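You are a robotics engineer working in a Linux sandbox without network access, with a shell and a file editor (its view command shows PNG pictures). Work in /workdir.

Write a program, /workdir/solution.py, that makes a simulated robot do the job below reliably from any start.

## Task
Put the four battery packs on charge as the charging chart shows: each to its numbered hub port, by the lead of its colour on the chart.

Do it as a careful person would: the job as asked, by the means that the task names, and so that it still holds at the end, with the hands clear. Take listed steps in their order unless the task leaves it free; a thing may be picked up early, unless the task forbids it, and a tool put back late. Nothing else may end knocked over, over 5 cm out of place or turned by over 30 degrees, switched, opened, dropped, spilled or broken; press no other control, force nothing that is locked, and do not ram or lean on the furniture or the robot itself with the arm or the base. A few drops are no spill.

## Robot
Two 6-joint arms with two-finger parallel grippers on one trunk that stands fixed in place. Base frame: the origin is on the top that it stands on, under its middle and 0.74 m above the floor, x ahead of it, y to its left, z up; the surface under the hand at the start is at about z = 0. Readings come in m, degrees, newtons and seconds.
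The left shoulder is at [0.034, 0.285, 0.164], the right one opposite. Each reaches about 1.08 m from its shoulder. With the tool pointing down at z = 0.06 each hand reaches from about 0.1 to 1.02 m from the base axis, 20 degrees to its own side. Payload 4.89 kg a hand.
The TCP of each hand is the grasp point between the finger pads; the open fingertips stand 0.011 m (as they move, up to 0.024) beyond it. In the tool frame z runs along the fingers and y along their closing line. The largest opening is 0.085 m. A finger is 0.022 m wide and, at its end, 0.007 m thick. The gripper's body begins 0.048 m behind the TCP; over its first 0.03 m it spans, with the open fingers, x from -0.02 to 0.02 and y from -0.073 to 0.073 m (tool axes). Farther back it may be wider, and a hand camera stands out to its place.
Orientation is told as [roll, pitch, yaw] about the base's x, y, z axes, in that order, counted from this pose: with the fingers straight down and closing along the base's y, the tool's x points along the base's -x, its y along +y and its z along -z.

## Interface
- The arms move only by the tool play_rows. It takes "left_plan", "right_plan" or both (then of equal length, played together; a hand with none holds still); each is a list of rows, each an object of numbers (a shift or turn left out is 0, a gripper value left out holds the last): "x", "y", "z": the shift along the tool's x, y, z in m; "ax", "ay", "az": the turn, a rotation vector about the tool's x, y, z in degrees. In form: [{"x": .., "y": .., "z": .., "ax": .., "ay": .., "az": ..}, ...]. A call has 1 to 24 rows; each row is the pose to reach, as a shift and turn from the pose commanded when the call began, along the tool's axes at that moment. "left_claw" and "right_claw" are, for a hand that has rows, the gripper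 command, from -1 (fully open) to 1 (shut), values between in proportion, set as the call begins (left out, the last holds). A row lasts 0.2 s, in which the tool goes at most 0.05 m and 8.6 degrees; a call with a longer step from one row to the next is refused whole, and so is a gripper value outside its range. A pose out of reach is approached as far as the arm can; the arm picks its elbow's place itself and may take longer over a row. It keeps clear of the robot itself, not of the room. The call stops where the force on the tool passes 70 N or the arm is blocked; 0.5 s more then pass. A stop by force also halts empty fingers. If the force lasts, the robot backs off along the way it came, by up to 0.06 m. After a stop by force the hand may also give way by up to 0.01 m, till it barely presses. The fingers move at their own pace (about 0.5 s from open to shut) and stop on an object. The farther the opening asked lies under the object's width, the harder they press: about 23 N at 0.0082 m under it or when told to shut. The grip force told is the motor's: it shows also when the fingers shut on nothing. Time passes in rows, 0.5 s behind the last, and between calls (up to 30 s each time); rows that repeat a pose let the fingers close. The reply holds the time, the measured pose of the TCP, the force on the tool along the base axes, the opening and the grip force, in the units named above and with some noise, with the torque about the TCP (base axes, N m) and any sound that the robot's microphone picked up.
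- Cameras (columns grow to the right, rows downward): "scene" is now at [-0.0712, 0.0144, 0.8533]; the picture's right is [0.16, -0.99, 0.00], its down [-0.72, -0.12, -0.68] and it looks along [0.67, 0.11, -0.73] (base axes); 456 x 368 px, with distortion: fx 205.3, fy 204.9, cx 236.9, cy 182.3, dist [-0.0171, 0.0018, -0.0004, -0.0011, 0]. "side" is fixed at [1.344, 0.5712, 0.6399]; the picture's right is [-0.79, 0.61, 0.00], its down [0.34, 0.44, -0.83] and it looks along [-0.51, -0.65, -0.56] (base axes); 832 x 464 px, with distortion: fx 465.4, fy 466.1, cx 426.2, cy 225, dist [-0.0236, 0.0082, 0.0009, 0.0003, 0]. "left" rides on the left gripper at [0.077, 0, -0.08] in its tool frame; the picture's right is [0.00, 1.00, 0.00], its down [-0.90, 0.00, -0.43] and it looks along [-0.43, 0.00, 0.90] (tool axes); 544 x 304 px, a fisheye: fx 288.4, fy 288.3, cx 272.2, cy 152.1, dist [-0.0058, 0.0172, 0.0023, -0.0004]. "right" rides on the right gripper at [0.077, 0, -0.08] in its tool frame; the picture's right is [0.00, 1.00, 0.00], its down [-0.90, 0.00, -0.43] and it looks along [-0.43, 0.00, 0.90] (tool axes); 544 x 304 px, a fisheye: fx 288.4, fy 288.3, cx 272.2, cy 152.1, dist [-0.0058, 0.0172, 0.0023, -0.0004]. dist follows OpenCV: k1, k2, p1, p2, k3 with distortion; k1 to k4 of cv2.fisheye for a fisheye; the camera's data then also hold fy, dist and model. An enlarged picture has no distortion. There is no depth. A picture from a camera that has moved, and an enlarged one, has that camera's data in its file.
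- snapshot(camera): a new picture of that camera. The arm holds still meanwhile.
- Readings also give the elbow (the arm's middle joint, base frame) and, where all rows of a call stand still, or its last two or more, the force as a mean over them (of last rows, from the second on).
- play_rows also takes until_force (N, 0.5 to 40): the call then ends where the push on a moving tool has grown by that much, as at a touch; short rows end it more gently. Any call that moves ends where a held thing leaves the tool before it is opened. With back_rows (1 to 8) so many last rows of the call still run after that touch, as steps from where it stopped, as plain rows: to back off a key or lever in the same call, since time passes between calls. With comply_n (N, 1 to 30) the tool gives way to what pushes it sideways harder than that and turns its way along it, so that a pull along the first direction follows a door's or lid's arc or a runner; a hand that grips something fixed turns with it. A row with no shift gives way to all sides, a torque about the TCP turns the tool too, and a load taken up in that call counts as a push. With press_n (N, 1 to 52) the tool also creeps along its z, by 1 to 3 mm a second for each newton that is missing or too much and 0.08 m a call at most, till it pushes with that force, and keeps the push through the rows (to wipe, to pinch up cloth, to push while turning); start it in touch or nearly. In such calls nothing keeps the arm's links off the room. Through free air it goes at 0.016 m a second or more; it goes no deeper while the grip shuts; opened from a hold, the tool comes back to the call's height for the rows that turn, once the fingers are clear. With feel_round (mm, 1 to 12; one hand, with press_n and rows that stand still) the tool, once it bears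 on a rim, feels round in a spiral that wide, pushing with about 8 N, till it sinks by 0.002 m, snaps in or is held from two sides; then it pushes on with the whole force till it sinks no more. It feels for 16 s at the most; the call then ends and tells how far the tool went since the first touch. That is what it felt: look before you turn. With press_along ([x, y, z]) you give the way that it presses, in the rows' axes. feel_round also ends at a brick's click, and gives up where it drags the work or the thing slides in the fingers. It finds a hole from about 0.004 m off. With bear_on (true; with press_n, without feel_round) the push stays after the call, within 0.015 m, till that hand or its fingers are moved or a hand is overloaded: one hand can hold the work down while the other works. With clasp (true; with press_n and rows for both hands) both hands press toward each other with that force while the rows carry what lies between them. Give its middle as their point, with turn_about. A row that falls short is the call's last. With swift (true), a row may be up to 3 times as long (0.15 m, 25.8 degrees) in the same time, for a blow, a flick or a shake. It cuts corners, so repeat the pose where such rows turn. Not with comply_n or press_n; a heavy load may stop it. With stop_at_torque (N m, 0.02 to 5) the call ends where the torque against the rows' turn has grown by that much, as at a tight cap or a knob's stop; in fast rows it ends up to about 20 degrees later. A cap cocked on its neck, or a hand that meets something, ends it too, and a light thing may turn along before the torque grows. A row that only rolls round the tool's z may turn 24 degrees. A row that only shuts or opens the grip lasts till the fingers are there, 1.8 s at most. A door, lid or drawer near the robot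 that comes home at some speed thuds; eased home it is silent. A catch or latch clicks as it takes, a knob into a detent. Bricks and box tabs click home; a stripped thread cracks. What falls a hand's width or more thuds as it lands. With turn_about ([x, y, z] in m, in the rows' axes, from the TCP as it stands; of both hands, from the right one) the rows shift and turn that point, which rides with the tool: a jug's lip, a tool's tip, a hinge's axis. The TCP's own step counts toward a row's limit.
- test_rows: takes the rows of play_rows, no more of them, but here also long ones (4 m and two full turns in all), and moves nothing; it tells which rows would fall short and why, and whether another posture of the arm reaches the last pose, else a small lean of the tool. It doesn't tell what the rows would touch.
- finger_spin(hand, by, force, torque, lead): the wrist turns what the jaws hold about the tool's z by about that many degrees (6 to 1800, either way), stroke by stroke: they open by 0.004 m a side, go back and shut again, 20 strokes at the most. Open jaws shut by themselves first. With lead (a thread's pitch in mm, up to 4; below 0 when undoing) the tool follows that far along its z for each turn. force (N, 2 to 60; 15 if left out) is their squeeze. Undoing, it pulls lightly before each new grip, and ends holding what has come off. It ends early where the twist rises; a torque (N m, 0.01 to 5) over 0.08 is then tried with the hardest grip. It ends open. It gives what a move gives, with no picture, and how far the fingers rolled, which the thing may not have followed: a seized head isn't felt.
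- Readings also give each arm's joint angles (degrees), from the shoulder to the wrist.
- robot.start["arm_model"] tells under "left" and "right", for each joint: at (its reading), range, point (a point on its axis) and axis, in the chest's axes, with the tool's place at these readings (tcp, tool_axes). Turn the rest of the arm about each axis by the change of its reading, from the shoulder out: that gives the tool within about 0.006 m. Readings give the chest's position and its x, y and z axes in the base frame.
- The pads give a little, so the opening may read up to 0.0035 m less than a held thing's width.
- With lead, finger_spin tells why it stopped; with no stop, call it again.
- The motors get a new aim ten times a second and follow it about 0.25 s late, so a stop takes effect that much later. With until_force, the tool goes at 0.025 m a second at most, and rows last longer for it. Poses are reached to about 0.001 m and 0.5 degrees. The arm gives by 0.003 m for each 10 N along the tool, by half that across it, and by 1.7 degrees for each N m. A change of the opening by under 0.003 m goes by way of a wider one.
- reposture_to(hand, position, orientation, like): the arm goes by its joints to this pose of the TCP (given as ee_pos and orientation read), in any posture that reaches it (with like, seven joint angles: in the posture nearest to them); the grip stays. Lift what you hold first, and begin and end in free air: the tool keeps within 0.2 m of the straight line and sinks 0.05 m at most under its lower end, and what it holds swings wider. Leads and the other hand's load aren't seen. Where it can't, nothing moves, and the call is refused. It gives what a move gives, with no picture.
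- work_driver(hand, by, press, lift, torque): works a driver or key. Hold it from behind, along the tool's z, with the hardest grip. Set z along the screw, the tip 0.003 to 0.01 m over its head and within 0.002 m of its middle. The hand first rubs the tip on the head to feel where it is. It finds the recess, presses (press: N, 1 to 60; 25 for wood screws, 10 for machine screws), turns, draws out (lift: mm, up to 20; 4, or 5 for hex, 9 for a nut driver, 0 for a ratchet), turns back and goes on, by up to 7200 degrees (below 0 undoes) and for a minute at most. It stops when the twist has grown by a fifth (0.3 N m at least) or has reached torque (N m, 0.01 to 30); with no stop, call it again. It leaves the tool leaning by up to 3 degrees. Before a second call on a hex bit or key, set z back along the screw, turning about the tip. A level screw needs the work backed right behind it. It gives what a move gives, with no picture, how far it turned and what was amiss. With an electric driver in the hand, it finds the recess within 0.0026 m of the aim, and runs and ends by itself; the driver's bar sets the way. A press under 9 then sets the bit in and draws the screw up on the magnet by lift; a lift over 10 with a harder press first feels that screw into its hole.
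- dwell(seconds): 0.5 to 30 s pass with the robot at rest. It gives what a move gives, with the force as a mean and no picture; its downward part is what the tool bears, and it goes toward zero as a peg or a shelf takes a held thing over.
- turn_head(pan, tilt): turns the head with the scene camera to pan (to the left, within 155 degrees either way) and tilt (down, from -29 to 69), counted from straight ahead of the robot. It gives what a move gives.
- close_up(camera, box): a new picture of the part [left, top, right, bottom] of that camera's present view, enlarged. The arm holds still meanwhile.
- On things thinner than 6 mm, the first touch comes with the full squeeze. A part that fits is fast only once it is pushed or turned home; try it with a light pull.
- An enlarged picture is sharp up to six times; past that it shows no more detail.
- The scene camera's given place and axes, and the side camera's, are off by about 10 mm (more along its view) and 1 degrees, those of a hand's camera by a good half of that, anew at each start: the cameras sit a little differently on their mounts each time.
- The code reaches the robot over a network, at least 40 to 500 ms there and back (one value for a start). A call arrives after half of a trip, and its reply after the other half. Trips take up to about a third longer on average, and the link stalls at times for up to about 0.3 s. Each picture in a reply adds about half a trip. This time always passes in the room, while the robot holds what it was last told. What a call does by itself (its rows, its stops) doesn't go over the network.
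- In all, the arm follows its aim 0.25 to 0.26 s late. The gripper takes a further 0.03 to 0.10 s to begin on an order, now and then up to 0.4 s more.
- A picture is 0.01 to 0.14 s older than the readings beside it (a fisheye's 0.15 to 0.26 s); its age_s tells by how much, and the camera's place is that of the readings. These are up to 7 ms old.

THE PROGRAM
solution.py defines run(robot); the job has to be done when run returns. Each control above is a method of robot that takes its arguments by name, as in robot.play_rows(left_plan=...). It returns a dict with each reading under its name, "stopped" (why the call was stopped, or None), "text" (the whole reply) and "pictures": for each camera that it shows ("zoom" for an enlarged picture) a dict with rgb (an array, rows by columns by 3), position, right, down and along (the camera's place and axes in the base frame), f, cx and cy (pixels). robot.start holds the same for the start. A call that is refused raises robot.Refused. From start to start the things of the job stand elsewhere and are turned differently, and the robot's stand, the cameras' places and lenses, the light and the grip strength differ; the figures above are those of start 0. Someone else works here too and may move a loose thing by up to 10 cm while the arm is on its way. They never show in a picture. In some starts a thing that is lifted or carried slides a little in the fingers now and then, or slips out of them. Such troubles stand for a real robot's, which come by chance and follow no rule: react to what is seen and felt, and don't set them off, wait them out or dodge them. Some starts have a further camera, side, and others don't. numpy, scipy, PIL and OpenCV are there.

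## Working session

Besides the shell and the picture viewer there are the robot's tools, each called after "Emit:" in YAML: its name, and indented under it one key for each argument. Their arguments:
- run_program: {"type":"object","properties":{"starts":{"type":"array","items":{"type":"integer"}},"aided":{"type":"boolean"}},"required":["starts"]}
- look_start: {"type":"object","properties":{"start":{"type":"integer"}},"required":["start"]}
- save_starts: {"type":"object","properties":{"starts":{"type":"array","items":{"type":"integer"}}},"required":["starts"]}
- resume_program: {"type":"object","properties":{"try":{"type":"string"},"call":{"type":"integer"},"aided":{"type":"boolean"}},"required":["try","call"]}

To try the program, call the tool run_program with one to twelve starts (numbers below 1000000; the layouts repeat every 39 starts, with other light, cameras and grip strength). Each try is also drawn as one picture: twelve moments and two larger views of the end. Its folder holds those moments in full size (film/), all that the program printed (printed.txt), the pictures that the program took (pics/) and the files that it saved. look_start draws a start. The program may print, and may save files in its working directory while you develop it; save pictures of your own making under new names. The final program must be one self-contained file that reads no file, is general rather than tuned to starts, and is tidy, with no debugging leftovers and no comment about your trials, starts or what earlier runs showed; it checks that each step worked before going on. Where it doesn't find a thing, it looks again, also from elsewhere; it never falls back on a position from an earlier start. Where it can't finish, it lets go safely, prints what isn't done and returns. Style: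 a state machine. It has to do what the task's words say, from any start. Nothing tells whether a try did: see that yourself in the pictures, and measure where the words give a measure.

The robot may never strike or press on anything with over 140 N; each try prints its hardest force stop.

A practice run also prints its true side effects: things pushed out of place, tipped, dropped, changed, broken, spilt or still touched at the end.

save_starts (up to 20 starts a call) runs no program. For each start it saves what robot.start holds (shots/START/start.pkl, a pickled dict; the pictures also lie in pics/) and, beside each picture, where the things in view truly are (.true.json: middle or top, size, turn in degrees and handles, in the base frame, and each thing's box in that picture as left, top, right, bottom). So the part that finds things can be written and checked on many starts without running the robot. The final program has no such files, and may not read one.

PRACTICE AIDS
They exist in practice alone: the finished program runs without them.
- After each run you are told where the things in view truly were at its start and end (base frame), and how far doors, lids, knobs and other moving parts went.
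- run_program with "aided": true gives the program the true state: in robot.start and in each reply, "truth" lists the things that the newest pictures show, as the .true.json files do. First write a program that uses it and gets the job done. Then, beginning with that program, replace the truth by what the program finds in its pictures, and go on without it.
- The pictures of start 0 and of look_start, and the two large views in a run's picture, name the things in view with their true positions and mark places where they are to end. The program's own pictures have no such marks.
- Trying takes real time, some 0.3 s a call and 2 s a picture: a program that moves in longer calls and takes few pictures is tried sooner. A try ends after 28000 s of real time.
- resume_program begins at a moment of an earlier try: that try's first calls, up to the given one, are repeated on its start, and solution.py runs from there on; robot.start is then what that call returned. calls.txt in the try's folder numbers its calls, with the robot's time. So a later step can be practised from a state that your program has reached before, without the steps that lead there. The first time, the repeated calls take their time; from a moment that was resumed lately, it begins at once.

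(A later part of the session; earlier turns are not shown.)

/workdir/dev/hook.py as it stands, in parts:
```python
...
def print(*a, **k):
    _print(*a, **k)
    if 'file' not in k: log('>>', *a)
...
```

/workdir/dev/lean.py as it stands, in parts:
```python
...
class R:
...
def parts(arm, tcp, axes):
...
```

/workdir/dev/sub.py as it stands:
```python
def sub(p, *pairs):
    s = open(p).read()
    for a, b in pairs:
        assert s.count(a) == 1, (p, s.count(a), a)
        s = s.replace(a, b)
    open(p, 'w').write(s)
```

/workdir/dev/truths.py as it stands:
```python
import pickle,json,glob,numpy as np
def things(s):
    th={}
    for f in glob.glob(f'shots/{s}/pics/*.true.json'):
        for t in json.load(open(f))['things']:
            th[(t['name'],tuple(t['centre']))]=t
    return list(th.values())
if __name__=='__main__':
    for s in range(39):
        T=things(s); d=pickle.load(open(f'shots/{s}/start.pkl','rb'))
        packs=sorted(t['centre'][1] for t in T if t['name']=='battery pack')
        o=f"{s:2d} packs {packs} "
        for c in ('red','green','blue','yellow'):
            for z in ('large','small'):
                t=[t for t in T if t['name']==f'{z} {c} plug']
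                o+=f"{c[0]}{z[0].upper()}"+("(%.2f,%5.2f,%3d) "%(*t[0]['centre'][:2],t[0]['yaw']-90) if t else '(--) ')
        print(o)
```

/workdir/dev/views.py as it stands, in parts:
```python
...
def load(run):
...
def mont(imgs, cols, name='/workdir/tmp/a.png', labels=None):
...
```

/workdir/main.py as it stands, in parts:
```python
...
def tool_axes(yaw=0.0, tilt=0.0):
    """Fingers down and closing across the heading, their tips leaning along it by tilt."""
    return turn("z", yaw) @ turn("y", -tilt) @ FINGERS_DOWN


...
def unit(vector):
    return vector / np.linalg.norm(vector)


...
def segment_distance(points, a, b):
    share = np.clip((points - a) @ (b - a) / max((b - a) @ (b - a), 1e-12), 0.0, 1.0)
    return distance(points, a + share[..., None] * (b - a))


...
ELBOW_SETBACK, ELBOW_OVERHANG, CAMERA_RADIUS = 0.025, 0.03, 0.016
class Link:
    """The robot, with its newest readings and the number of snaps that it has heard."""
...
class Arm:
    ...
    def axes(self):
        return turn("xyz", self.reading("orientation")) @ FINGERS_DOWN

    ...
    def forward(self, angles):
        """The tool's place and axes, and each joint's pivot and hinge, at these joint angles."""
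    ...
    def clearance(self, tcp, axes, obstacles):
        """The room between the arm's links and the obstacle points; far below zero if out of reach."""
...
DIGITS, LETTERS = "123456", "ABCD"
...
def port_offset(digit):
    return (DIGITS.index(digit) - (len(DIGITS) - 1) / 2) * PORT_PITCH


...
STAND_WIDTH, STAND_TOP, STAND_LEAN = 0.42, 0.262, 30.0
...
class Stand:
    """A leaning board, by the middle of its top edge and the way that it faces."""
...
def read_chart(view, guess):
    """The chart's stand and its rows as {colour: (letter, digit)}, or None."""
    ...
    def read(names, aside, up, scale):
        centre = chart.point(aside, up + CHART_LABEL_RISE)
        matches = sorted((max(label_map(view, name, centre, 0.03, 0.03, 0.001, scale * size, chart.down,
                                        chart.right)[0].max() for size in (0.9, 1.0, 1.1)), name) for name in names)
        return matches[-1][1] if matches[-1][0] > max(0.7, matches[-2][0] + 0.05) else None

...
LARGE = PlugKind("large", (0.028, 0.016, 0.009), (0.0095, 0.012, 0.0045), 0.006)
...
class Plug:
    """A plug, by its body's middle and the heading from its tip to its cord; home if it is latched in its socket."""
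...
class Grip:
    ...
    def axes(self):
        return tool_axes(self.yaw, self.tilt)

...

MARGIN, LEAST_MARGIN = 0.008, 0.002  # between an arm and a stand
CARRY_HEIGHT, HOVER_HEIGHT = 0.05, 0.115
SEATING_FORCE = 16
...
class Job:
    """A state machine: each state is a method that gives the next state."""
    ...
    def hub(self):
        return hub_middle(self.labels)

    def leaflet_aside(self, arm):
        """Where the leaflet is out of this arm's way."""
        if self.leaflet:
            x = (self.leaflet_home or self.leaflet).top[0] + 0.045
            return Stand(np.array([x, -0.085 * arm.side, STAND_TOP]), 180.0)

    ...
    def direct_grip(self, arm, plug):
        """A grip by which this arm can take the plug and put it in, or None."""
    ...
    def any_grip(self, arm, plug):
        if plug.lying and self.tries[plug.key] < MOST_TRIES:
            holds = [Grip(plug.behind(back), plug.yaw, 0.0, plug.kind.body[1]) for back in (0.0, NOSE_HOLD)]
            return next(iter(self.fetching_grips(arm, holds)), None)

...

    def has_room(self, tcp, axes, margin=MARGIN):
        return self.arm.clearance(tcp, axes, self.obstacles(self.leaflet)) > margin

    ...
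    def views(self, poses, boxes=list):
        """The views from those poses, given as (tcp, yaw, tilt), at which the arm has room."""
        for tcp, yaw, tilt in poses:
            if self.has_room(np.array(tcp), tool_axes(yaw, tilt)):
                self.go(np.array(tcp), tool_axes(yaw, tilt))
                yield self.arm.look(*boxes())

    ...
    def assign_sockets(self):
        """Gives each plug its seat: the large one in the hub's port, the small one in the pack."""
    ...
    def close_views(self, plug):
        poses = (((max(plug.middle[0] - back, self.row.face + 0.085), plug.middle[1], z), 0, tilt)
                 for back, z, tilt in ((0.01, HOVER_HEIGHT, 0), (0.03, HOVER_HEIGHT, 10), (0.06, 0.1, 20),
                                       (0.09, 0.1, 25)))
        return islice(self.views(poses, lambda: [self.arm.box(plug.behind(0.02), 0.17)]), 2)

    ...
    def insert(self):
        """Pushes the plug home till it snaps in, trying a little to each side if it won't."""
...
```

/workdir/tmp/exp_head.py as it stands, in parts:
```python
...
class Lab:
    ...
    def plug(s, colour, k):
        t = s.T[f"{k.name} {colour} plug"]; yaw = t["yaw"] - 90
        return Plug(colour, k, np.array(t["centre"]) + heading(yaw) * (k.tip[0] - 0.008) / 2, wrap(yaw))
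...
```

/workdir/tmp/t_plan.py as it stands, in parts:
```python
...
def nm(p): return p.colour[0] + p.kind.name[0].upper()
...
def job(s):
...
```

```bash
cd /workdir && export OMP_NUM_THREADS=1 OPENBLAS_NUM_THREADS=1 && cat dev/lean.py | head -30; sed -n 1,25p dev/views.py; cat dev/reach.py | head -24
```

```text
import sys, pickle; sys.path.insert(0,'/workdir/dev')
from views import *
from main import *
np.set_printoptions(precision=3, suppress=True)
class R:
    def __init__(s, n): s.start = pickle.load(open('/workdir/shots/%d/start.pkl' % n, 'rb'))
def parts(arm, tcp, axes):
    angles = arm.rest.copy()
    angles[-1] += arm.side * np.radians(tool_yaw(axes) - tool_yaw(arm.rest_axes))
    for _ in range(100):
        place, rotation, pivots, hinges = arm.forward(angles)
        error = np.r_[tcp - place, 0.3 * Rotation.from_matrix(axes @ rotation.T).as_rotvec()]
        if np.linalg.norm(error) < 3e-4: break
        J = np.vstack([np.cross(hinges, place - pivots).T, 0.3 * hinges.T])
        step = J.T @ np.linalg.solve(J @ J.T + 1e-4 * np.eye(6), error)
        angles = np.clip(angles + step * min(1.0, 0.3 / np.abs(step).max()), *arm.limits.T)
    shoulder, elbow, wrist = pivots[1:4]
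    upper_end = elbow + hinges[1] * ((shoulder - elbow) @ hinges[1])
    return np.degrees(angles), shoulder, upper_end, elbow, wrist, np.linalg.norm(error)
if __name__ == '__main__':
  for s, tcp, yaw, tilt, cy, cx in [(4, (.9352,-.1834,.041), 34, 10, -.086, .47), (4, (.9307,-.188,.0264), 31, 10, -.086, .47), (19, (.867,-.053,.115), 0, 0, -.039,.47), (24, (.873,.039,.115),0,0,-.05,.461), (32,(.943,-.19,.05),45,10,-.1,.461)]:
    arm = Arm(Link(R(s)), 'right')
    V = load('012_start%d' % s); rd = None
    for k in V:
        if 'read_plan' in k: rd = rd or read_chart(V[k], Stand(np.array([.41, -.05 if s != 32 else -.1, STAND_TOP]), 0.0))
    a, sh, ue, el, wr, err = parts(arm, np.array(tcp), tool_axes(yaw, tilt))
    print(s, 'j', a, 'sh', sh, 'ue', ue, 'el', el, 'wr', wr, 'err %.4f' % err)
    print('   chart', rd[0], [t for n, t in V[k].truth.items() if 'chart' in n or 'leaflet' in n])
    for name, st in (('chart', rd[0]), ('leaflet', Stand(np.array([.277, .085, .262]), 180.))):
        P = st.points(); print('   ', name, [round(float(segment_distance(P, a_, b_).min()), 3) for a_, b_ in ((sh, ue), (ue, el), (el, wr))], P[np.argmin(segment_distance(P, sh, ue))])
import pickle, sys, cv2, numpy as np
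sys.path.insert(0, '/workdir')
import main as M
def load(run):
    f = open('/workdir/runs/%s/views.pkl' % run, 'rb'); V = pickle.load(f)
    if isinstance(V, tuple):
        V = {V[0]: V[1]}
        while True:
            try: k, d = pickle.load(f)
            except Exception: break
            V.setdefault(k, {}).update(d)
    out = {}
    for k, v in V.items():
        w = M.View(v['pictures'] if 'pictures' in v else [v['picture']], v['tcp'], v['axes'], v['mount']); w.truth = v['truth']; w.extra = v.get('extra', {}); out[k] = w
    return out
def true_plugs(v):
    out = {}
    for n, t in v.truth.items():
        if n.endswith('plug'):
            z, col, _ = n.split(); k = M.LARGE if z == 'large' else M.SMALL
            out[col, k] = M.Plug(col, k, np.array(t['centre']) + M.heading(t['yaw'] - 90) * (k.tip[0] - 0.008) / 2, M.wrap(t['yaw'] - 90))
    return out
def mont(imgs, cols, name='/workdir/tmp/a.png', labels=None):
    imgs = [np.ascontiguousarray(np.clip(i, 0, 255).astype(np.uint8)) for i in imgs]
    h = max(i.shape[0] for i in imgs); w = max(i.shape[1] for i in imgs)
import sys, pickle, json, glob; sys.path.insert(0,'/workdir/dev')
from lean import *
from truths import things
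def layout(s):
    T = things(s); packs = [t['centre'][1] for t in T if t['name'] == 'battery pack']
    hy = min((-.1, -.05, 0, .05), key=lambda h: sum(min(abs(p - h - o) for o in (-.31, -.2, .2, .31)) for p in packs))
    c = ([t for t in T if t['name'] == 'charging chart'] + [dict(centre=[.465, hy], yaw=90)])[0]
    chart = Stand(np.array([c['centre'][0] - .056, c['centre'][1], .265]), c['yaw'] - 90)
    plugs = {}
    for t in T:
        if t['name'].endswith('plug'):
            z, col, _ = t['name'].split(); k = LARGE if z == 'large' else SMALL
            plugs[col, k] = Plug(col, k, np.array([*t['centre'][:2], .0045]), wrap(t['yaw'] - 90))
    return hy, chart, plugs
SEAT = {('green', SMALL): -.31, ('red', SMALL): -.2, ('yellow', SMALL): .2, ('blue', SMALL): .31, ('green', LARGE): -.054, ('yellow', LARGE): -.018, ('red', LARGE): .018, ('blue', LARGE): .09}
if __name__ == '__main__':
  for s in range(39):
    hy, chart, plugs = layout(s); out = []
    arms = [Arm(Link(R(s)), n) for n in ('right', 'left')]
    def ok(arm, point, yaw, tilt, m=.006):
        ob = np.vstack([chart.points(), Stand(np.array([.28, -.085 * arm.side, .262]), 180.).points()])
        ax = tool_axes(yaw, tilt); tcp = point - .022 * ax[:, 2]
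        return min(arm.clearance(tcp + dz * Z, ax, ob) for dz in (0, .035)) > m
    for key, p in sorted(plugs.items(), key=lambda kv: SEAT[kv[0]]):
```

```bash
cd /workdir && export OMP_NUM_THREADS=1 OPENBLAS_NUM_THREADS=1 && cat > tmp/t_150.py <<'E'
import sys; sys.path.insert(0,'/workdir/dev')
from lean import *
V = load('033_start150'); arm = Arm(Link(R(33)), 'left')
charts = [read_chart(V[k], Stand(np.array([.41, -.05, STAND_TOP]), 0.0)) for k in V if 'read_plan' in k]
charts = [c[0] for c in charts if c]; print(charts)
print([(k, V[k].tcp) for k in V if 'inspect' in k and 430 < int(k[:3]) < 470])
true = Stand(np.array([.468 - .056, -.009, .265]), 1.0)
for tcp, tilt in (((.8151, -.0892, .115), 0), ((.8151,-.0892,.115),10)):
    a, sh, ue, el, wr, err = parts(arm, np.array(tcp), tool_axes(0, tilt)); print(a, sh, ue, el, wr)
    for name, st in [('c%d' % i, c) for i, c in enumerate(charts)] + [('true', true), ('leaflet', Stand(np.array([.2761, -.0836, .262]), 184.5))]:
        P = st.points; back = ELBOW_SETBACK * unit(sh - ue)
        print(name, '%.4f' % arm.clearance(np.array(tcp), tool_axes(0, tilt), P), [round(float(segment_distance(P, a_, b_).min()), 4) for a_, b_ in ((sh, sh), (sh, ue), (ue + back + .03 * unit(ue - el), el + back), (el, wr))], P[np.argmin(segment_distance(P, sh, ue))])
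E
python tmp/t_150.py
```

```text
[Stand(top=array([ 0.413, -0.006,  0.262]), yaw=np.float64(0.8715320667115448)), Stand(top=array([ 0.413, -0.006,  0.262]), yaw=np.float64(0.9917233126525309))]
[('461_inspect', array([ 0.814, -0.086,  0.115]))]
[25.51  79.385  2.    73.163 89.947 25.509] [0.    0.296 0.164] [0.378 0.116 0.242] [0.434 0.234 0.242] [0.784 0.067 0.301]
c0 -1.0000 [0.4312, 0.0395, 0.026, 0.0323] [0.412 0.114 0.262]
c1 -1.0000 [0.4305, 0.039, 0.0254, 0.0328] [0.411 0.114 0.262]
true -1.0000 [0.4307, 0.0399, 0.0266, 0.0345] [0.41  0.111 0.265]
leaflet -1.0000 [0.2503, 0.0526, 0.0842, 0.2061] [0.24  0.124 0.227]
[ 26.742  62.188  31.379 102.532  94.474  26.386] [-0.002  0.297  0.164] [0.334 0.128 0.362] [0.392 0.245 0.362] [0.742 0.069 0.338]
c0 0.0178 [0.434, 0.1269, 0.1048, 0.1018] [0.411 0.129 0.262]
c1 0.0176 [0.4333, 0.1265, 0.1046, 0.102] [0.411 0.129 0.262]
true 0.0152 [0.4335, 0.1234, 0.1022, 0.1001] [0.41  0.126 0.265]
leaflet 0.0099 [0.2529, 0.068, 0.0969, 0.2046] [0.26  0.126 0.262]
```

Emit:
save_starts:
  starts: [150]

```text
shots/150: start.pkl, pics/000_scene.true.json, pics/000_right.true.json, pics/000_left.true.json, pics/000_side.true.json
```

```bash
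cd /workdir && export OMP_NUM_THREADS=1 OPENBLAS_NUM_THREADS=1 && sed -i 's/R(33)/R(150)/' tmp/t_150.py && python tmp/t_150.py; python - <<'E'
import json,glob
for f in glob.glob('/workdir/shots/150/pics/*.true.json'):
    j=json.load(open(f)); j=j if isinstance(j,list) else j.get('things',j)
    print(f[-22:], [(t['name'],t.get('centre'),t.get('yaw')) for t in j if 'plug' not in t['name'] and 'lead' not in t['name'] and 'pack' not in t['name']])
E
grep -h 'leant' runs/02[01]_*/log.txt runs/033_*/log.txt | head; grep -h tight runs/033_*/log.txt | awk '{print}' | cut -c1-150 | head -20
```

```text
[Stand(top=array([ 0.413, -0.006,  0.262]), yaw=np.float64(0.8715320667115448)), Stand(top=array([ 0.413, -0.006,  0.262]), yaw=np.float64(0.9917233126525309))]
[('461_inspect', array([ 0.814, -0.086,  0.115]))]
[25.482 79.307  2.    73.322 89.957 25.489] [0.    0.295 0.164] [0.377 0.116 0.243] [0.434 0.234 0.243] [0.784 0.067 0.302]
c0 -1.0000 [0.431, 0.0391, 0.0258, 0.0321] [0.412 0.114 0.262]
c1 -1.0000 [0.4304, 0.0386, 0.0252, 0.0327] [0.411 0.114 0.262]
true -1.0000 [0.4306, 0.0394, 0.0263, 0.0346] [0.41  0.111 0.265]
leaflet -1.0000 [0.2501, 0.0522, 0.0838, 0.2058] [0.25  0.125 0.245]
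[ 26.713  62.144  31.54  102.635  94.48   26.365] [-0.002  0.297  0.164] [0.333 0.128 0.363] [0.392 0.245 0.363] [0.742 0.069 0.338]
c0 0.0184 [0.4339, 0.1275, 0.1054, 0.1023] [0.411 0.129 0.262]
c1 0.0182 [0.4332, 0.1272, 0.1052, 0.1025] [0.411 0.129 0.262]
true 0.0158 [0.4334, 0.1241, 0.1028, 0.1006] [0.41  0.126 0.265]
leaflet 0.0103 [0.2527, 0.0683, 0.0975, 0.2047] [0.26  0.126 0.262]
ics/000_side.true.json [('charging chart', [0.468, -0.009, 0.133], 91.0)]
cs/000_scene.true.json [('charging chart', [0.468, -0.009, 0.133], 91.0)]
cs/000_right.true.json [('charging chart', [0.468, -0.009, 0.133], 91.0)]
ics/000_left.true.json [('charging chart', [0.468, -0.009, 0.133], 91.0)]
      ! 436 play_rows  ['the left upper arm leant on something, up to 7 N']
      ! 437 play_rows  ['the left upper arm leant on something, up to 5 N']
```

```bash
cd /workdir && export OMP_NUM_THREADS=1 OPENBLAS_NUM_THREADS=1 && cat > tmp/t_150b.py <<'E'
import sys; sys.path.insert(0,'/workdir/dev')
from lean import *
arm = Arm(Link(R(150)), 'left')
print(parts(arm, np.array([.8119,-.0214,.2017]), tool_axes(0, 9.9))[0], 'actual 22.6 51.9 38.4 99.5 93.6 22.4')
print(arm.forward(np.radians([22.6, 51.9, 38.4, 99.5, 93.6, 22.4]))[0]*1000)
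lf = Stand(np.array([.2761, -.0836, .262]), 184.5).points
for s in np.linspace(0, 1.1, 12):
    tcp = np.array([.8117,-.0226,.2035]) * (1 - s) + s * np.array([.8151,-.0892,.115])
    print('%.1f' % s, parts(arm, tcp, tool_axes(0, 10))[0], '%.4f' % arm.clearance(tcp, tool_axes(0, 10), lf))
E
python tmp/t_150b.py; cat tmp/t_reach.py
```

```text
[22.616 51.91  38.441 99.505 93.794 22.315] actual 22.6 51.9 38.4 99.5 93.6 22.4
[811.624 -21.894 202.097]
0.0 [22.709 51.936 38.164 99.34  93.847 22.401] 0.0626
0.1 [23.126 52.858 37.721 99.783 93.915 22.814] 0.0581
0.2 [ 23.538  53.751  37.34  100.266  93.98   23.222] 0.0537
0.3 [ 23.947  54.676  36.888 100.711  94.046  23.626] 0.0491
0.4 [ 24.352  55.634  36.364 101.117  94.11   24.027] 0.0442
0.5 [ 24.754  56.626  35.765 101.482  94.173  24.425] 0.0392
0.6 [ 25.153  57.654  35.088 101.805  94.236  24.82 ] 0.0339
0.7 [ 25.548  58.719  34.33  102.084  94.298  25.211] 0.0284
0.8 [ 25.94   59.821  33.488 102.316  94.36   25.599] 0.0226
0.9 [ 26.328  60.962  32.56  102.501  94.42   25.983] 0.0166
1.0 [ 26.713  62.144  31.54  102.635  94.48   26.365] 0.0103
1.1 [ 27.095  63.369  30.424 102.716  94.539  26.743] 0.0038
"""every fixed way between waypoints: least elbow bend and least clearance along it"""
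import sys; sys.path.insert(0,'/workdir/tmp')
from t_plan import *
import main
def ik(arm, tcp, axes):
    angles = arm.rest.copy()
    angles[-1] += arm.side * np.radians(tool_yaw(axes) - tool_yaw(arm.rest_axes))
    for _ in range(60):
        place, rotation, pivots, hinges = arm.forward(angles)
        error = np.r_[tcp - place, 0.3 * Rotation.from_matrix(axes @ rotation.T).as_rotvec()]
        if np.linalg.norm(error) < 3e-4: return np.degrees(angles)
        jacobian = np.vstack([np.cross(hinges, place - pivots).T, 0.3 * hinges.T])
        step = jacobian.T @ np.linalg.solve(jacobian @ jacobian.T + 1e-4 * np.eye(6), error)
        angles = np.clip(angles + step * min(1.0, 0.3 / np.abs(step).max()), *arm.limits.T)
POSE = {}; WORST = []
Arm.tcp = property(lambda s: POSE[s.name][0]); Arm.axes = property(lambda s: POSE[s.name][1])
CTX = ['']
def move(self, tcp, axes=None, pace=0):
    axes = self.axes if axes is None else axes
    bend, room = 999, 999
    for s in np.linspace(.2, 1, 5):
        p, a = self.tcp + s * (tcp - self.tcp), axes_between(self.axes, axes, s)
        q = ik(self, p, a); bend = min(bend, -1 if q is None else q[2])
        if q is not None: room = min(room, self.clearance(p, a, J.obstacles(J.leaflet)))
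    if bend < 20 or room < .004: print('   ', CTX[0], self.name, self.tcp, '->', tcp, 'yaw %.0f' % tool_yaw(axes), 'bend %.0f room %.0f' % (bend, 1000 * room))
    POSE[self.name] = np.array(tcp), axes
Arm.move = move; Arm.look = lambda self, *a: None
for hy in map(float, sys.argv[1:]):
  for dc in (-.065, .05):
    print('hub', hy, 'chart', hy + dc)
    J = j = job(0); del j.swap_arms
    j.labels = {d: np.array([.71, hy + port_offset(d), .06]) for d in DIGITS}
    j.chart = None; j.row = None; j.leaflet = Stand(np.array([.245, hy, .262]), 180.)
    for a in (j.arm, j.other): POSE[a.name] = np.array([.56, .27 * a.side, .4]), tool_axes()
    if j.arm.name != 'right': j.arm, j.other = j.other, j.arm
    hub = j.hub
    def visit(poses, name, park=True):
        n = 0
        for _ in j.views(poses):
            n += 1
            if park:
                keep = dict(POSE); CTX[0] = name + ' park'; j.park(j.arm); POSE.update(keep); CTX[0] = name
        return n
    for turn_ in range(2):
        side = j.arm.side; CTX[0] = 'survey'; middle = hy if turn_ else 0.
        n0 = visit([((x, middle + aside * side, 0.28), 0, 0) for x in (0.62,) for aside in (0.1,)], 'survey')
        n = visit([((hub[0] + ahead, hub[1] + aside * side, z), yaw * side, tilt)
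                 for ahead, aside, z, yaw, tilt in (
                     (-0.05, 0.04, 0.16, 0, 10), (-0.01, 0.10, 0.16, 0, -15), (0.0, 0.02, 0.17, -80, 0),
                     (0.0, 0.08, 0.17, -160, 0), (-0.03, 0.22, 0.15, 0, 0), (0.0, 0.16, 0.17, 80, 0))], 'survey')
        j.arm.move(j.arm.tcp + 0.05 * Z, tool_axes())
        CTX[0] = 'chart'
        m = visit([((hub[0] + ahead, hy + aside, 0.28), 0, tilt) for ahead, aside, tilt in (
                (-0.13, -0.02, -35), (-0.14, 0.04, -30), (-0.12, -0.10, -38), (-0.16, -0.02, -30))], 'chart')
        print('  ', j.arm.name, 'hub views', n0, 'calibration views', n, 'chart views', m)
        j.chart = Stand(np.array([.40, hy + dc, .262]), 0.); CTX[0] = 'swap'
        j.swap_arms()
    j.row = Row(.73, hy - .36, hy + .36); j.leaflet_home = j.leaflet
    for turn_ in range(2):
        side = j.arm.side; j.leaflet = j.leaflet_aside(j.arm); face = .73; CTX[0] = 'overview'
        n = visit([((face + 0.08, hy + aside * side, z), yaw * side, tilt) for aside, z, yaw, tilt in ((0.12, 0.26, 0, 5), (0.04, 0.27, -17, 8), (0.26, 0.22, 0, 5), (0.08, 0.2, 0, 5))], 'overview')
        CTX[0] = 'cross'
        m = visit([((face + 0.08, hy + y * side, .2), 0, 10) for y in (-.2, -.1, 0, .1, .3, .45)], 'cross')
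        CTX[0] = 'close'
        k = visit([((x, hy + y * side, .115), 0, 0) for x in (.815, .9, .95) for y in (-.1, 0, .1, .3, .45)], 'close')
        print('  ', j.arm.name, 'overviews', n, 'cross', m, 'close', k)
        j.swap_arms()
```

```bash
cd /workdir && export OMP_NUM_THREADS=1 OPENBLAS_NUM_THREADS=1 && cat > tmp/t_marg.py <<'E'
import sys, glob, re; sys.path.insert(0,'/workdir/dev')
from lean import *
arms = {n: Arm(Link(R(150)), n) for n in ('left', 'right')}
rows = []
for d in sorted(glob.glob('runs/033_*') + glob.glob('runs/021_*')):
    L = open(d + '/log.txt').read().split('\n'); V = load(d[5:]); tags = {int(k.split('_')[0]): k for k in V}
    lf = None; who = None; st = None; g = None; marks = []
    for l in L:
        m = re.match(r'\[(\d+) t=\d+\] (\w+) (\w+)', l)
        if m: n, st, who = int(m.group(1)), m.group(2), m.group(3); marks.append((n, who, lf, st))
        m = re.search(r'Stand\(top=array\(\[(.*?)\]\), yaw=np.float64\((.*?)\)', l)
        if m: lf = Stand(np.array([float(v) for v in m.group(1).split(',')]), float(m.group(2)))
        m = re.search(r'grip back \S+ yaw (\S+) tilt (\d+)', l)
        if m: g = float(m.group(1)), float(m.group(2))
        m = re.search(r'push \d+ \[(.*?)\] \d+ from \[(.*?)\] went \[(.*?)\]', l)
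        if m and st in ('grasp', 'insert') and g:
            p = np.array(m.group(2).split(), float); q = p + np.array(m.group(3).split(), float) / 1000
            if st == 'grasp' and q[2] > .04: continue
            ax = tool_axes(*g) if st == 'grasp' else tool_axes(0, min(g[1], 10))
            rows.append((round(1000 * min(arms[who].clearance(x, ax, lf.points) for x in (p, q)), 1), st, who, d[5:], n))
    for n, k in tags.items():
        mk = [m for m in marks if m[0] < n][-1]
        if mk[2] is not None and mk[3] not in ('make_room', 'tidy_up'):
            rows.append((round(1000 * arms[mk[1]].clearance(V[k].tcp, V[k].axes, mk[2].points), 1), mk[3], mk[1], d[5:], n))
rows.sort(); print(len(rows)); print(*[(float(r[0]), *r[1:]) for r in rows[:32]], sep='\n')
E
python tmp/t_marg.py
```

```text
2134
(7.1, 'inspect_socket', 'left', '021_start11', 397)
(7.2, 'inspect_socket', 'left', '033_start209', 555)
(8.0, 'grasp', 'right', '033_start247', 127)
(8.1, 'check_crossings', 'right', '033_start147', 124)
(8.9, 'check_crossings', 'right', '033_start147', 193)
(8.9, 'inspect_socket', 'left', '021_start15', 403)
(9.4, 'inspect_socket', 'left', '021_start10', 496)
(9.5, 'inspect_socket', 'left', '033_start145', 546)
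(10.0, 'inspect_socket', 'left', '021_start14', 529)
(10.0, 'inspect_socket', 'left', '033_start170', 595)
(10.4, 'grasp', 'right', '033_start169', 127)
(10.5, 'check_crossings', 'left', '033_start150', 221)
(10.5, 'survey', 'right', '021_start8', 29)
(10.9, 'inspect_socket', 'left', '033_start145', 561)
(11.0, 'check_crossings', 'right', '033_start147', 232)
(11.0, 'inspect_socket', 'left', '021_start17', 423)
(11.3, 'check_crossings', 'left', '033_start150', 265)
(11.4, 'inspect_socket', 'left', '021_start36', 369)
(11.5, 'inspect_socket', 'left', '033_start147', 474)
(11.7, 'inspect_socket', 'left', '033_start148', 484)
(11.7, 'survey', 'right', '033_start145', 28)
(11.9, 'inspect_socket', 'left', '033_start247', 620)
(12.0, 'check_crossings', 'left', '033_start150', 187)
(12.0, 'inspect_socket', 'left', '021_start20', 389)
(12.1, 'grasp', 'right', '033_start147', 278)
(12.2, 'inspect_socket', 'left', '021_start34', 484)
(12.6, 'check_crossings', 'right', '021_start10', 272)
(12.6, 'check_crossings', 'right', '033_start164', 427)
(12.6, 'inspect_socket', 'left', '021_start25', 420)
(12.8, 'check_crossings', 'right', '033_start147', 158)
(13.6, 'check_crossings', 'right', '021_start10', 417)
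(13.6, 'grasp', 'right', '033_start208', 128)
```

```bash
cd /workdir && export OMP_NUM_THREADS=1 OPENBLAS_NUM_THREADS=1 && python - <<'E'
import sys; sys.path.insert(0,'dev')
from sub import sub
sub('src/f_job.py',('''MARGIN, LEAST_MARGIN = 0.008, 0.002  # between an arm and a stand
''','''LOOKING_MARGIN, MARGIN, LEAST_MARGIN = 0.016, 0.008, 0.002  # between an arm and a stand
'''),('''    def has_room(self, tcp, axes, margin=MARGIN):''','''    def has_room(self, tcp, axes, margin=MARGIN):'''),
('''            if self.has_room(np.array(tcp), tool_axes(yaw, tilt)):''','''            if self.has_room(np.array(tcp), tool_axes(yaw, tilt), LOOKING_MARGIN):'''),
('''                 for back, z, tilt in ((0.01, HOVER_HEIGHT, 0), (0.03, HOVER_HEIGHT, 10), (0.06, 0.1, 20),
                                       (0.09, 0.1, 25)))''','''                 for back, z, tilt in ((0.01, HOVER_HEIGHT, 0), (0.03, HOVER_HEIGHT, 10), (0.04, 0.14, 12),
                                       (0.06, 0.1, 20), (0.09, 0.1, 25), (0.13, 0.14, 25)))'''))
E
cat src/*.py > main.py
cat > tmp/t_views.py <<'E'
import sys; sys.path.insert(0,'/workdir/tmp')
from t_plan import *
import main
main.LOOKING_MARGIN = float(sys.argv[1])
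LAST = []
Job.go = lambda s, tcp, axes, pace=0: LAST.append((tcp, axes)); Arm.look = lambda s, *a: None; Arm.box = lambda *a: None
for hy in (-.1, -.05, 0, .05):
  for dc in (-.06, 0, .06):
    j = job(0); j.labels = {d: np.array([.71, hy + port_offset(d), .06]) for d in DIGITS}
    j.labels.update({l: np.array([.6955, hy + o, .041]) for l, o in zip('ABCD', (-.31, -.2, .2, .31))})
    j.assign_sockets(); row = j.row; hub = j.hub; out = []
    for turn_ in range(2):
        side = j.arm.side; j.row = None; j.leaflet_home = None; j.leaflet = Stand(np.array([.24, hy, .262]), 180.); j.chart = Stand(np.array([.41, hy + dc, .262]), 0.); j.rooms = {}
        chart = j.chart; j.chart = None if j.arm.name == 'right' else chart
        f = lambda poses: ''.join('+' if list(j.views([p])) else '-' for p in poses)
        a = f([((x, (hy if turn_ else 0) + aside * side, 0.28), 0, 0) for x in (0.62, .7) for aside in (0.1, -.04, .24)])
        b = f([((hub[0] + ahead, hy + aside * side, z), yaw * side, tilt) for ahead, aside, z, yaw, tilt in ((-0.05, 0.04, 0.16, 0, 10), (-0.01, 0.10, 0.16, 0, -15), (0.0, 0.02, 0.17, -80, 0), (0.0, 0.08, 0.17, -160, 0), (-0.03, 0.22, 0.15, 0, 0), (0.0, 0.16, 0.17, 80, 0))])
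        c = f([((hub[0] + ahead, hy + aside, 0.28), 0, tilt) for ahead, aside, tilt in ((-0.13, -0.02, -35), (-0.14, 0.04, -30), (-0.12, -0.10, -38), (-0.16, -0.02, -30))])
        j.chart = chart; j.row = row; j.leaflet_home = j.leaflet; j.leaflet = j.leaflet_aside(j.arm)
        d = f([((.81, hy + aside * side, z), yaw * side, tilt) for aside, z, yaw, tilt in ((0.12, 0.26, 0, 5), (0.04, 0.27, -17, 8), (0.26, 0.22, 0, 5), (0.08, 0.2, 0, 5))])
        blind = []
        for x in (.75, .8, .85, .9, .95, 1.0):
            for y in np.arange(-.25, .5, .06):
                p = Plug('red', LARGE, np.array([x, hy + y * side, .0045]), 0., match=.9)
                if not list(j.close_views(p)) and j.any_grip(j.arm, p): blind.append((x, round(float(y), 2)))
        seats = ''
        for s in j.seats.values():
            if j.direct_grip(j.arm, s):
                n = len(list(j.close_views(s))); t, ax = LAST[-n]; seats += ' %s%d/%.0f' % (nm(s), n, np.degrees(np.arcsin(ax[0, 2])))
        print('%.2f %.2f' % (hy, dc), j.arm.name[0], a, b, c, d, seats, 'blind', blind, flush=True)
        j.arm, j.other = j.other, j.arm
E
(timeout 550 python tmp/t_views.py .008 > tmp/v8.txt 2>&1 & timeout 550 python tmp/t_views.py .016 > tmp/v16.txt 2>&1; wait); paste -d'\n' tmp/v8.txt tmp/v16.txt | uniq
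```

```text
-0.10 -0.06 r ++++++ ++++++ ++++ ++++  gL2/0 gS2/0 rL2/0 rS2/0 yL2/0 yS2/20 bL2/0 blind [(0.75, -0.25)]
-0.10 -0.06 l ++++-+ ++++++ -+-+ +-++  rL2/10 yL2/20 yS2/0 bL2/0 bS2/0 blind []
-0.10 -0.06 l ++++-+ ++++++ -+-+ +-++  rL2/12 yL2/25 yS2/0 bL2/0 bS2/0 blind []
-0.10 0.00 r ++++++ ++++++ ++++ ++++  gL2/0 gS2/0 rL2/0 rS2/0 yL2/0 yS2/20 bL2/0 blind [(0.75, -0.25)]
-0.10 0.00 l ++++-+ ++++++ -+-+ +-++  rL2/10 yL2/20 yS2/0 bL2/0 bS2/0 blind []
-0.10 0.00 l ++++-+ ++++++ -+-+ +-++  rL2/12 yL2/25 yS2/0 bL2/0 bS2/0 blind []
-0.10 0.06 r ++++++ ++++++ ++++ ++++  gL2/0 gS2/0 rL2/0 rS2/0 yL2/0 yS2/20 bL2/0 blind [(0.75, -0.25)]
-0.10 0.06 l ++++-+ ++++++ -+-+ +-++  rL2/10 yL2/20 yS2/0 bL2/0 bS2/0 blind []
-0.10 0.06 l ++++-+ ++++++ -+-+ +-++  rL2/12 yL2/25 yS2/0 bL2/0 bS2/0 blind []
-0.05 -0.06 r ++++++ ++++++ ++++ ++++  gL2/0 gS2/0 rL2/0 rS2/0 yL2/0 bL2/10 blind []
-0.05 -0.06 r ++++++ ++++++ ++++ ++++  gL2/0 gS2/0 rL2/0 rS2/0 yL2/0 bL2/10 blind [(0.75, -0.19)]
-0.05 -0.06 l ++++++ ++++++ ++-+ ++++  gL2/20 rL2/10 yL2/10 yS2/0 bL2/0 bS2/0 blind []
-0.05 -0.06 l ++++++ ++++++ -+-+ ++++  gL2/20 rL2/10 yL2/10 yS2/0 bL2/0 bS2/0 blind []
-0.05 0.00 r ++++++ ++++++ ++++ ++++  gL2/0 gS2/0 rL2/0 rS2/0 yL2/0 bL2/10 blind []
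-0.05 0.00 r ++++++ ++++++ ++++ ++++  gL2/0 gS2/0 rL2/0 rS2/0 yL2/0 bL2/10 blind [(0.75, -0.19)]
-0.05 0.00 l ++++++ ++++++ ++-+ ++++  gL2/20 rL2/10 yL2/10 yS2/0 bL2/0 bS2/0 blind []
-0.05 0.00 l ++++++ ++++++ -+-+ ++++  gL2/20 rL2/10 yL2/10 yS2/0 bL2/0 bS2/0 blind []
-0.05 0.06 r ++++++ ++++++ ++++ ++++  gL2/0 gS2/0 rL2/0 rS2/0 yL2/0 bL2/10 blind []
-0.05 0.06 r ++++++ ++++++ ++++ ++++  gL2/0 gS2/0 rL2/0 rS2/0 yL2/0 bL2/10 blind [(0.75, -0.19)]
-0.05 0.06 l ++++++ ++++++ ++-+ ++++  gL2/20 rL2/10 yL2/10 yS2/0 bL2/0 bS2/0 blind []
-0.05 0.06 l ++++++ ++++++ -+-+ ++++  gL2/20 rL2/10 yL2/10 yS2/0 bL2/0 bS2/0 blind []
0.00 -0.06 r ++++++ ++++++ ++++ ++++  gL2/0 gS2/0 rL2/0 rS2/0 yL2/0 bL2/12 blind []
0.00 -0.06 r ++++++ ++++++ ++++ ++++  gL2/0 gS2/0 rL2/10 rS2/0 yL2/0 bL2/20 blind []
0.00 -0.06 l ++++++ ++++++ ++-+ ++++  gL2/10 rL2/0 yL2/0 yS2/0 bL2/0 bS2/0 blind []
0.00 0.00 r ++++++ ++++++ ++++ ++++  gL2/0 gS2/0 rL2/0 rS2/0 yL2/0 bL2/12 blind []
0.00 0.00 r ++++++ ++++++ ++++ ++++  gL2/0 gS2/0 rL2/0 rS2/0 yL2/0 bL2/20 blind []
0.00 0.00 l ++++++ ++++++ ++-+ ++++  gL2/10 rL2/0 yL2/0 yS2/0 bL2/0 bS2/0 blind []
0.00 0.06 r ++++++ ++++++ ++++ ++++  gL2/0 gS2/0 rL2/0 rS2/0 yL2/0 bL2/12 blind []
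0.00 0.06 r ++++++ ++++++ ++++ ++++  gL2/0 gS2/0 rL2/0 rS2/0 yL2/0 bL2/20 blind []
0.00 0.06 l ++++++ ++++++ ++-+ ++++  gL2/10 rL2/0 yL2/0 yS2/0 bL2/0 bS2/0 blind []
0.00 0.06 l ++++++ ++++++ ++-+ ++++  gL2/10 rL2/0 yL2/10 yS2/0 bL2/0 bS2/0 blind []
0.05 -0.06 r ++++++ ++++++ ++++ ++++  gL2/0 gS2/0 rL2/10 rS2/0 yL2/10 blind []
0.05 -0.06 l ++++++ ++++++ ++-+ ++++  gL2/0 rL2/0 yL2/0 yS2/0 bL2/0 bS2/0 blind []
0.05 -0.06 l ++++++ ++++++ ++-+ ++++  gL2/0 rL2/0 yL2/0 yS2/0 bL2/0 bS2/0 blind [(0.75, -0.19)]
0.05 0.00 r ++++++ ++++++ ++++ ++++  gL2/0 gS2/0 rL2/10 rS2/0 yL2/10 blind []
0.05 0.00 l ++++++ ++++++ ++-+ ++++  gL2/0 rL2/0 yL2/0 yS2/0 bL2/0 bS2/0 blind []
0.05 0.00 l ++++++ ++++++ ++-+ ++++  gL2/0 rL2/0 yL2/0 yS2/0 bL2/0 bS2/0 blind [(0.75, -0.19)]
0.05 0.06 r ++++++ ++++++ ++++ ++++  gL2/0 gS2/0 rL2/10 rS2/0 yL2/10 blind []
0.05 0.06 l ++++++ ++++++ ++-+ ++++  gL2/0 rL2/0 yL2/0 yS2/0 bL2/0 bS2/0 blind []
0.05 0.06 l ++++++ ++++++ ++-+ ++++  gL2/0 rL2/0 yL2/0 yS2/0 bL2/0 bS2/0 blind [(0.75, -0.19)]
```

```bash
cd /workdir && export OMP_NUM_THREADS=1 OPENBLAS_NUM_THREADS=1 && python - <<'E'
import sys; sys.path.insert(0,'dev')
from sub import sub
sub('src/f_job.py',('''        poses = (((max(plug.middle[0] - back, self.row.face + 0.085), plug.middle[1], z), 0, tilt)
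                 for back, z, tilt in ((0.01, HOVER_HEIGHT, 0), (0.03, HOVER_HEIGHT, 10), (0.04, 0.14, 12),
                                       (0.06, 0.1, 20), (0.09, 0.1, 25), (0.13, 0.14, 25)))''',
'''        x, y = plug.middle[:2]
        poses = (((max(x - back, self.row.face + 0.085), y + aside * self.arm.side, z), 0, tilt)
                 for back, aside, z, tilt in (
                     (0.01, 0.0, HOVER_HEIGHT, 0), (0.03, 0.0, HOVER_HEIGHT, 10), (0.03, 0.03, 0.125, 12),
                     (0.06, 0.0, 0.1, 20), (0.09, 0.0, 0.1, 25), (0.09, 0.05, 0.12, 25)))'''))
E
cat src/*.py > main.py; sed -i 's/for dc in (-.06, 0, .06)/for dc in (-.06, .06)/' tmp/t_views.py; timeout 550 python tmp/t_views.py .016
```

```text
-0.10 -0.06 r ++++++ ++++++ ++++ ++++  gL2/0 gS2/0 rL2/0 rS2/0 yL2/0 yS2/12 bL2/0 blind []
-0.10 -0.06 l ++++-+ ++++++ -+-+ +-++  rL2/12 yL2/25 yS2/0 bL2/0 bS2/0 blind []
-0.10 0.06 r ++++++ ++++++ ++++ ++++  gL2/0 gS2/0 rL2/0 rS2/0 yL2/0 yS2/12 bL2/0 blind []
-0.10 0.06 l ++++-+ ++++++ -+-+ +-++  rL2/12 yL2/25 yS2/0 bL2/0 bS2/0 blind []
-0.05 -0.06 r ++++++ ++++++ ++++ ++++  gL2/0 gS2/0 rL2/0 rS2/0 yL2/0 bL2/10 blind []
-0.05 -0.06 l ++++++ ++++++ -+-+ ++++  gL2/12 rL2/10 yL2/10 yS2/0 bL2/0 bS2/0 blind []
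-0.05 0.06 r ++++++ ++++++ ++++ ++++  gL2/0 gS2/0 rL2/0 rS2/0 yL2/0 bL2/10 blind []
-0.05 0.06 l ++++++ ++++++ -+-+ ++++  gL2/12 rL2/10 yL2/10 yS2/0 bL2/0 bS2/0 blind []
0.00 -0.06 r ++++++ ++++++ ++++ ++++  gL2/0 gS2/0 rL2/10 rS2/0 yL2/0 bL2/12 blind []
0.00 -0.06 l ++++++ ++++++ ++-+ ++++  gL2/10 rL2/0 yL2/0 yS2/0 bL2/0 bS2/0 blind []
0.00 0.06 r ++++++ ++++++ ++++ ++++  gL2/0 gS2/0 rL2/0 rS2/0 yL2/0 bL2/12 blind []
0.00 0.06 l ++++++ ++++++ ++-+ ++++  gL2/10 rL2/0 yL2/10 yS2/0 bL2/0 bS2/0 blind []
0.05 -0.06 r ++++++ ++++++ ++++ ++++  gL2/0 gS2/0 rL2/10 rS2/0 yL2/10 blind []
0.05 -0.06 l ++++++ ++++++ ++-+ ++++  gL2/0 rL2/0 yL2/0 yS2/0 bL2/0 bS2/0 blind []
0.05 0.06 r ++++++ ++++++ ++++ ++++  gL2/0 gS2/0 rL2/10 rS2/0 yL2/10 blind []
0.05 0.06 l ++++++ ++++++ ++-+ ++++  gL2/0 rL2/0 yL2/0 yS2/0 bL2/0 bS2/0 blind []
```

```bash
cd /workdir && export OMP_NUM_THREADS=1 OPENBLAS_NUM_THREADS=1 && cat > tmp/t_sock.py <<'E'
import sys, glob, re; sys.path.insert(0,'/workdir/dev')
from lean import *
from collections import defaultdict
S = defaultdict(list); ims = []
for d in sorted(glob.glob('runs/033_*') + glob.glob('runs/021_*')):
    L = open(d + '/log.txt').read().split('\n'); V = load(d[5:]); tags = sorted((int(k.split('_')[0]), k) for k in V if 'inspect_socket' in k)
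    for i, l in enumerate(L):
        m = re.match(r'\[(\d+) t=\d+\] inspect_socket', l)
        if m:
            k = next(k for n, k in tags if n > int(m.group(1))); v = V[k]; t = round(np.degrees(np.arcsin(v.axes[0, 2])) / 5) * 5
            s = next(x for x in L[i+1:i+5] if 'socket' in x); q = re.search(r'\[(.*?)\] yaw (\S+) m(\S+)', s)
            S[t].append([*map(float, q.group(1).split()), float(q.group(2)), float(q.group(3))] if q else [np.nan] * 4)
            if t >= 20: print(d, k, s); ims.append(v.pictures[0]['rgb'])
for t, a in S.items(): a = np.array(a); print(t, len(a), np.nanmean(a, 0), np.nanmin(a, 0), np.nanmax(a, 0))
if ims: mont(ims[:3], 3)
E
python tmp/t_sock.py
```

```text
runs/021_start10 482_inspect_socket       socket gL dy 0.00 [-0.4  0.1] yaw -0.5 m0.90 true [ 0.7448 -0.104   0.028 ] yaw 0 tilt 90 z [0.023, 0.033]
runs/021_start11 381_inspect_socket       socket gL dy -0.00 [-0.7  0.3] yaw 0.1 m0.82 true [ 0.7448 -0.104   0.028 ] yaw 0 tilt 89 z [0.023, 0.033]
runs/021_start14 514_inspect_socket       socket gL dy 0.00 [-0.4  0.2] yaw -0.1 m0.89 true [ 0.7448 -0.104   0.028 ] yaw 0 tilt 90 z [0.023, 0.033]
runs/021_start15 389_inspect_socket       socket gL dy -0.00 [-1.  -0.1] yaw 0.4 m0.93 true [ 0.7448 -0.104   0.028 ] yaw 0 tilt 90 z [0.023, 0.033]
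runs/021_start17 407_inspect_socket       socket gL dy -0.00 [-0.9  0.2] yaw -0.1 m0.90 true [ 0.7448 -0.104   0.028 ] yaw 0 tilt 90 z [0.023, 0.033]
runs/021_start20 374_inspect_socket       socket gL dy 0.00 [-0.1 -0.1] yaw -0.1 m0.78 true [ 0.7448 -0.104   0.028 ] yaw 0 tilt 90 z [0.023, 0.033]
runs/021_start25 405_inspect_socket       socket gL dy 0.00 [-0.9  0.2] yaw -0.6 m0.91 true [ 0.7448 -0.104   0.028 ] yaw 0 tilt 90 z [0.023, 0.033]
runs/021_start26 394_inspect_socket       socket gL dy -0.00 [-1.1  0.8] yaw -0.0 m0.92 true [ 0.7448 -0.104   0.028 ] yaw 0 tilt 90 z [0.023, 0.033]
runs/021_start29 429_inspect_socket       socket gL dy 0.00 [-0.7  0.2] yaw -0.6 m0.88 true [ 0.7448 -0.104   0.028 ] yaw 0 tilt 90 z [0.023, 0.033]
runs/021_start34 470_inspect_socket       socket gL dy -0.00 [-0.6 -0.1] yaw -0.5 m0.89 true [ 0.7448 -0.104   0.028 ] yaw 0 tilt 90 z [0.023, 0.033]
runs/021_start36 355_inspect_socket       socket gL dy -0.00 [-0.7  0.2] yaw 0.0 m0.89 true [ 0.7448 -0.104   0.028 ] yaw 0 tilt 91 z [0.023, 0.033]
runs/021_start8 575_inspect_socket       socket yS dy -0.00 [-0.7  1.5] yaw 0.1 m0.88 true [0.7435 0.101  0.028 ] yaw 0 tilt 91 z [0.023, 0.032]
runs/033_start132 372_inspect_socket       socket gL dy 0.00 [-0.9  0.3] yaw -0.3 m0.88 
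runs/033_start145 561_inspect_socket       socket yL dy -0.00 [-1.   0.3] yaw 0.3 m0.90 
runs/033_start147 460_inspect_socket       socket gL dy -0.00 [-0.7  0.3] yaw -0.2 m0.91 
runs/033_start148 469_inspect_socket       socket gL dy -0.00 [-0.9  0.3] yaw -0.3 m0.89 
runs/033_start159 413_inspect_socket       socket gL dy -0.00 [-0.3  0.5] yaw -0.3 m0.92 
runs/033_start164 576_inspect_socket       socket yS dy -0.00 [-0.8  0.4] yaw -0.8 m0.81 
runs/033_start169 602_inspect_socket       socket gL dy -0.00 [-1.   0.3] yaw 0.6 m0.90 
runs/033_start170 579_inspect_socket       socket gL dy -0.00 [-0.4  0.1] yaw -0.9 m0.92 
runs/033_start208 661_inspect_socket       socket gL dy -0.00 [-0.9  0.1] yaw 0.0 m0.89 
runs/033_start209 540_inspect_socket       socket gL dy -0.00 [-0.9  0.5] yaw -0.7 m0.93 
runs/033_start247 604_inspect_socket       socket gL dy -0.00 [-0.4  0.2] yaw -0.5 m0.90 
20 23 [-0.713  0.291 -0.217  0.889] [-1.1  -0.1  -0.9   0.78] [-0.1   1.5   0.6   0.93]
0 147 [-0.314  0.283  0.161  0.923] [-1.2  -0.6  -0.6   0.89] [0.6  1.4  2.2  0.94]
10 22 [-0.009  0.377  0.286  0.919] [-0.9  -0.1  -0.5   0.89] [1.8  0.8  1.   0.94]
```

```bash
cd /workdir && cat src/*.py > main.py && cp main.py solution.py && cp main.py old/main_034.py && python -c "import ast,sys; ast.parse(open('solution.py').read())" && (python -m pyflakes solution.py 2>&1 | head -5); awk 'length>120' solution.py | wc -l; grep -n 'open(\|pickle\|truth\|TODO' solution.py
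```

```text
python3.13: No module named pyflakes
0
```

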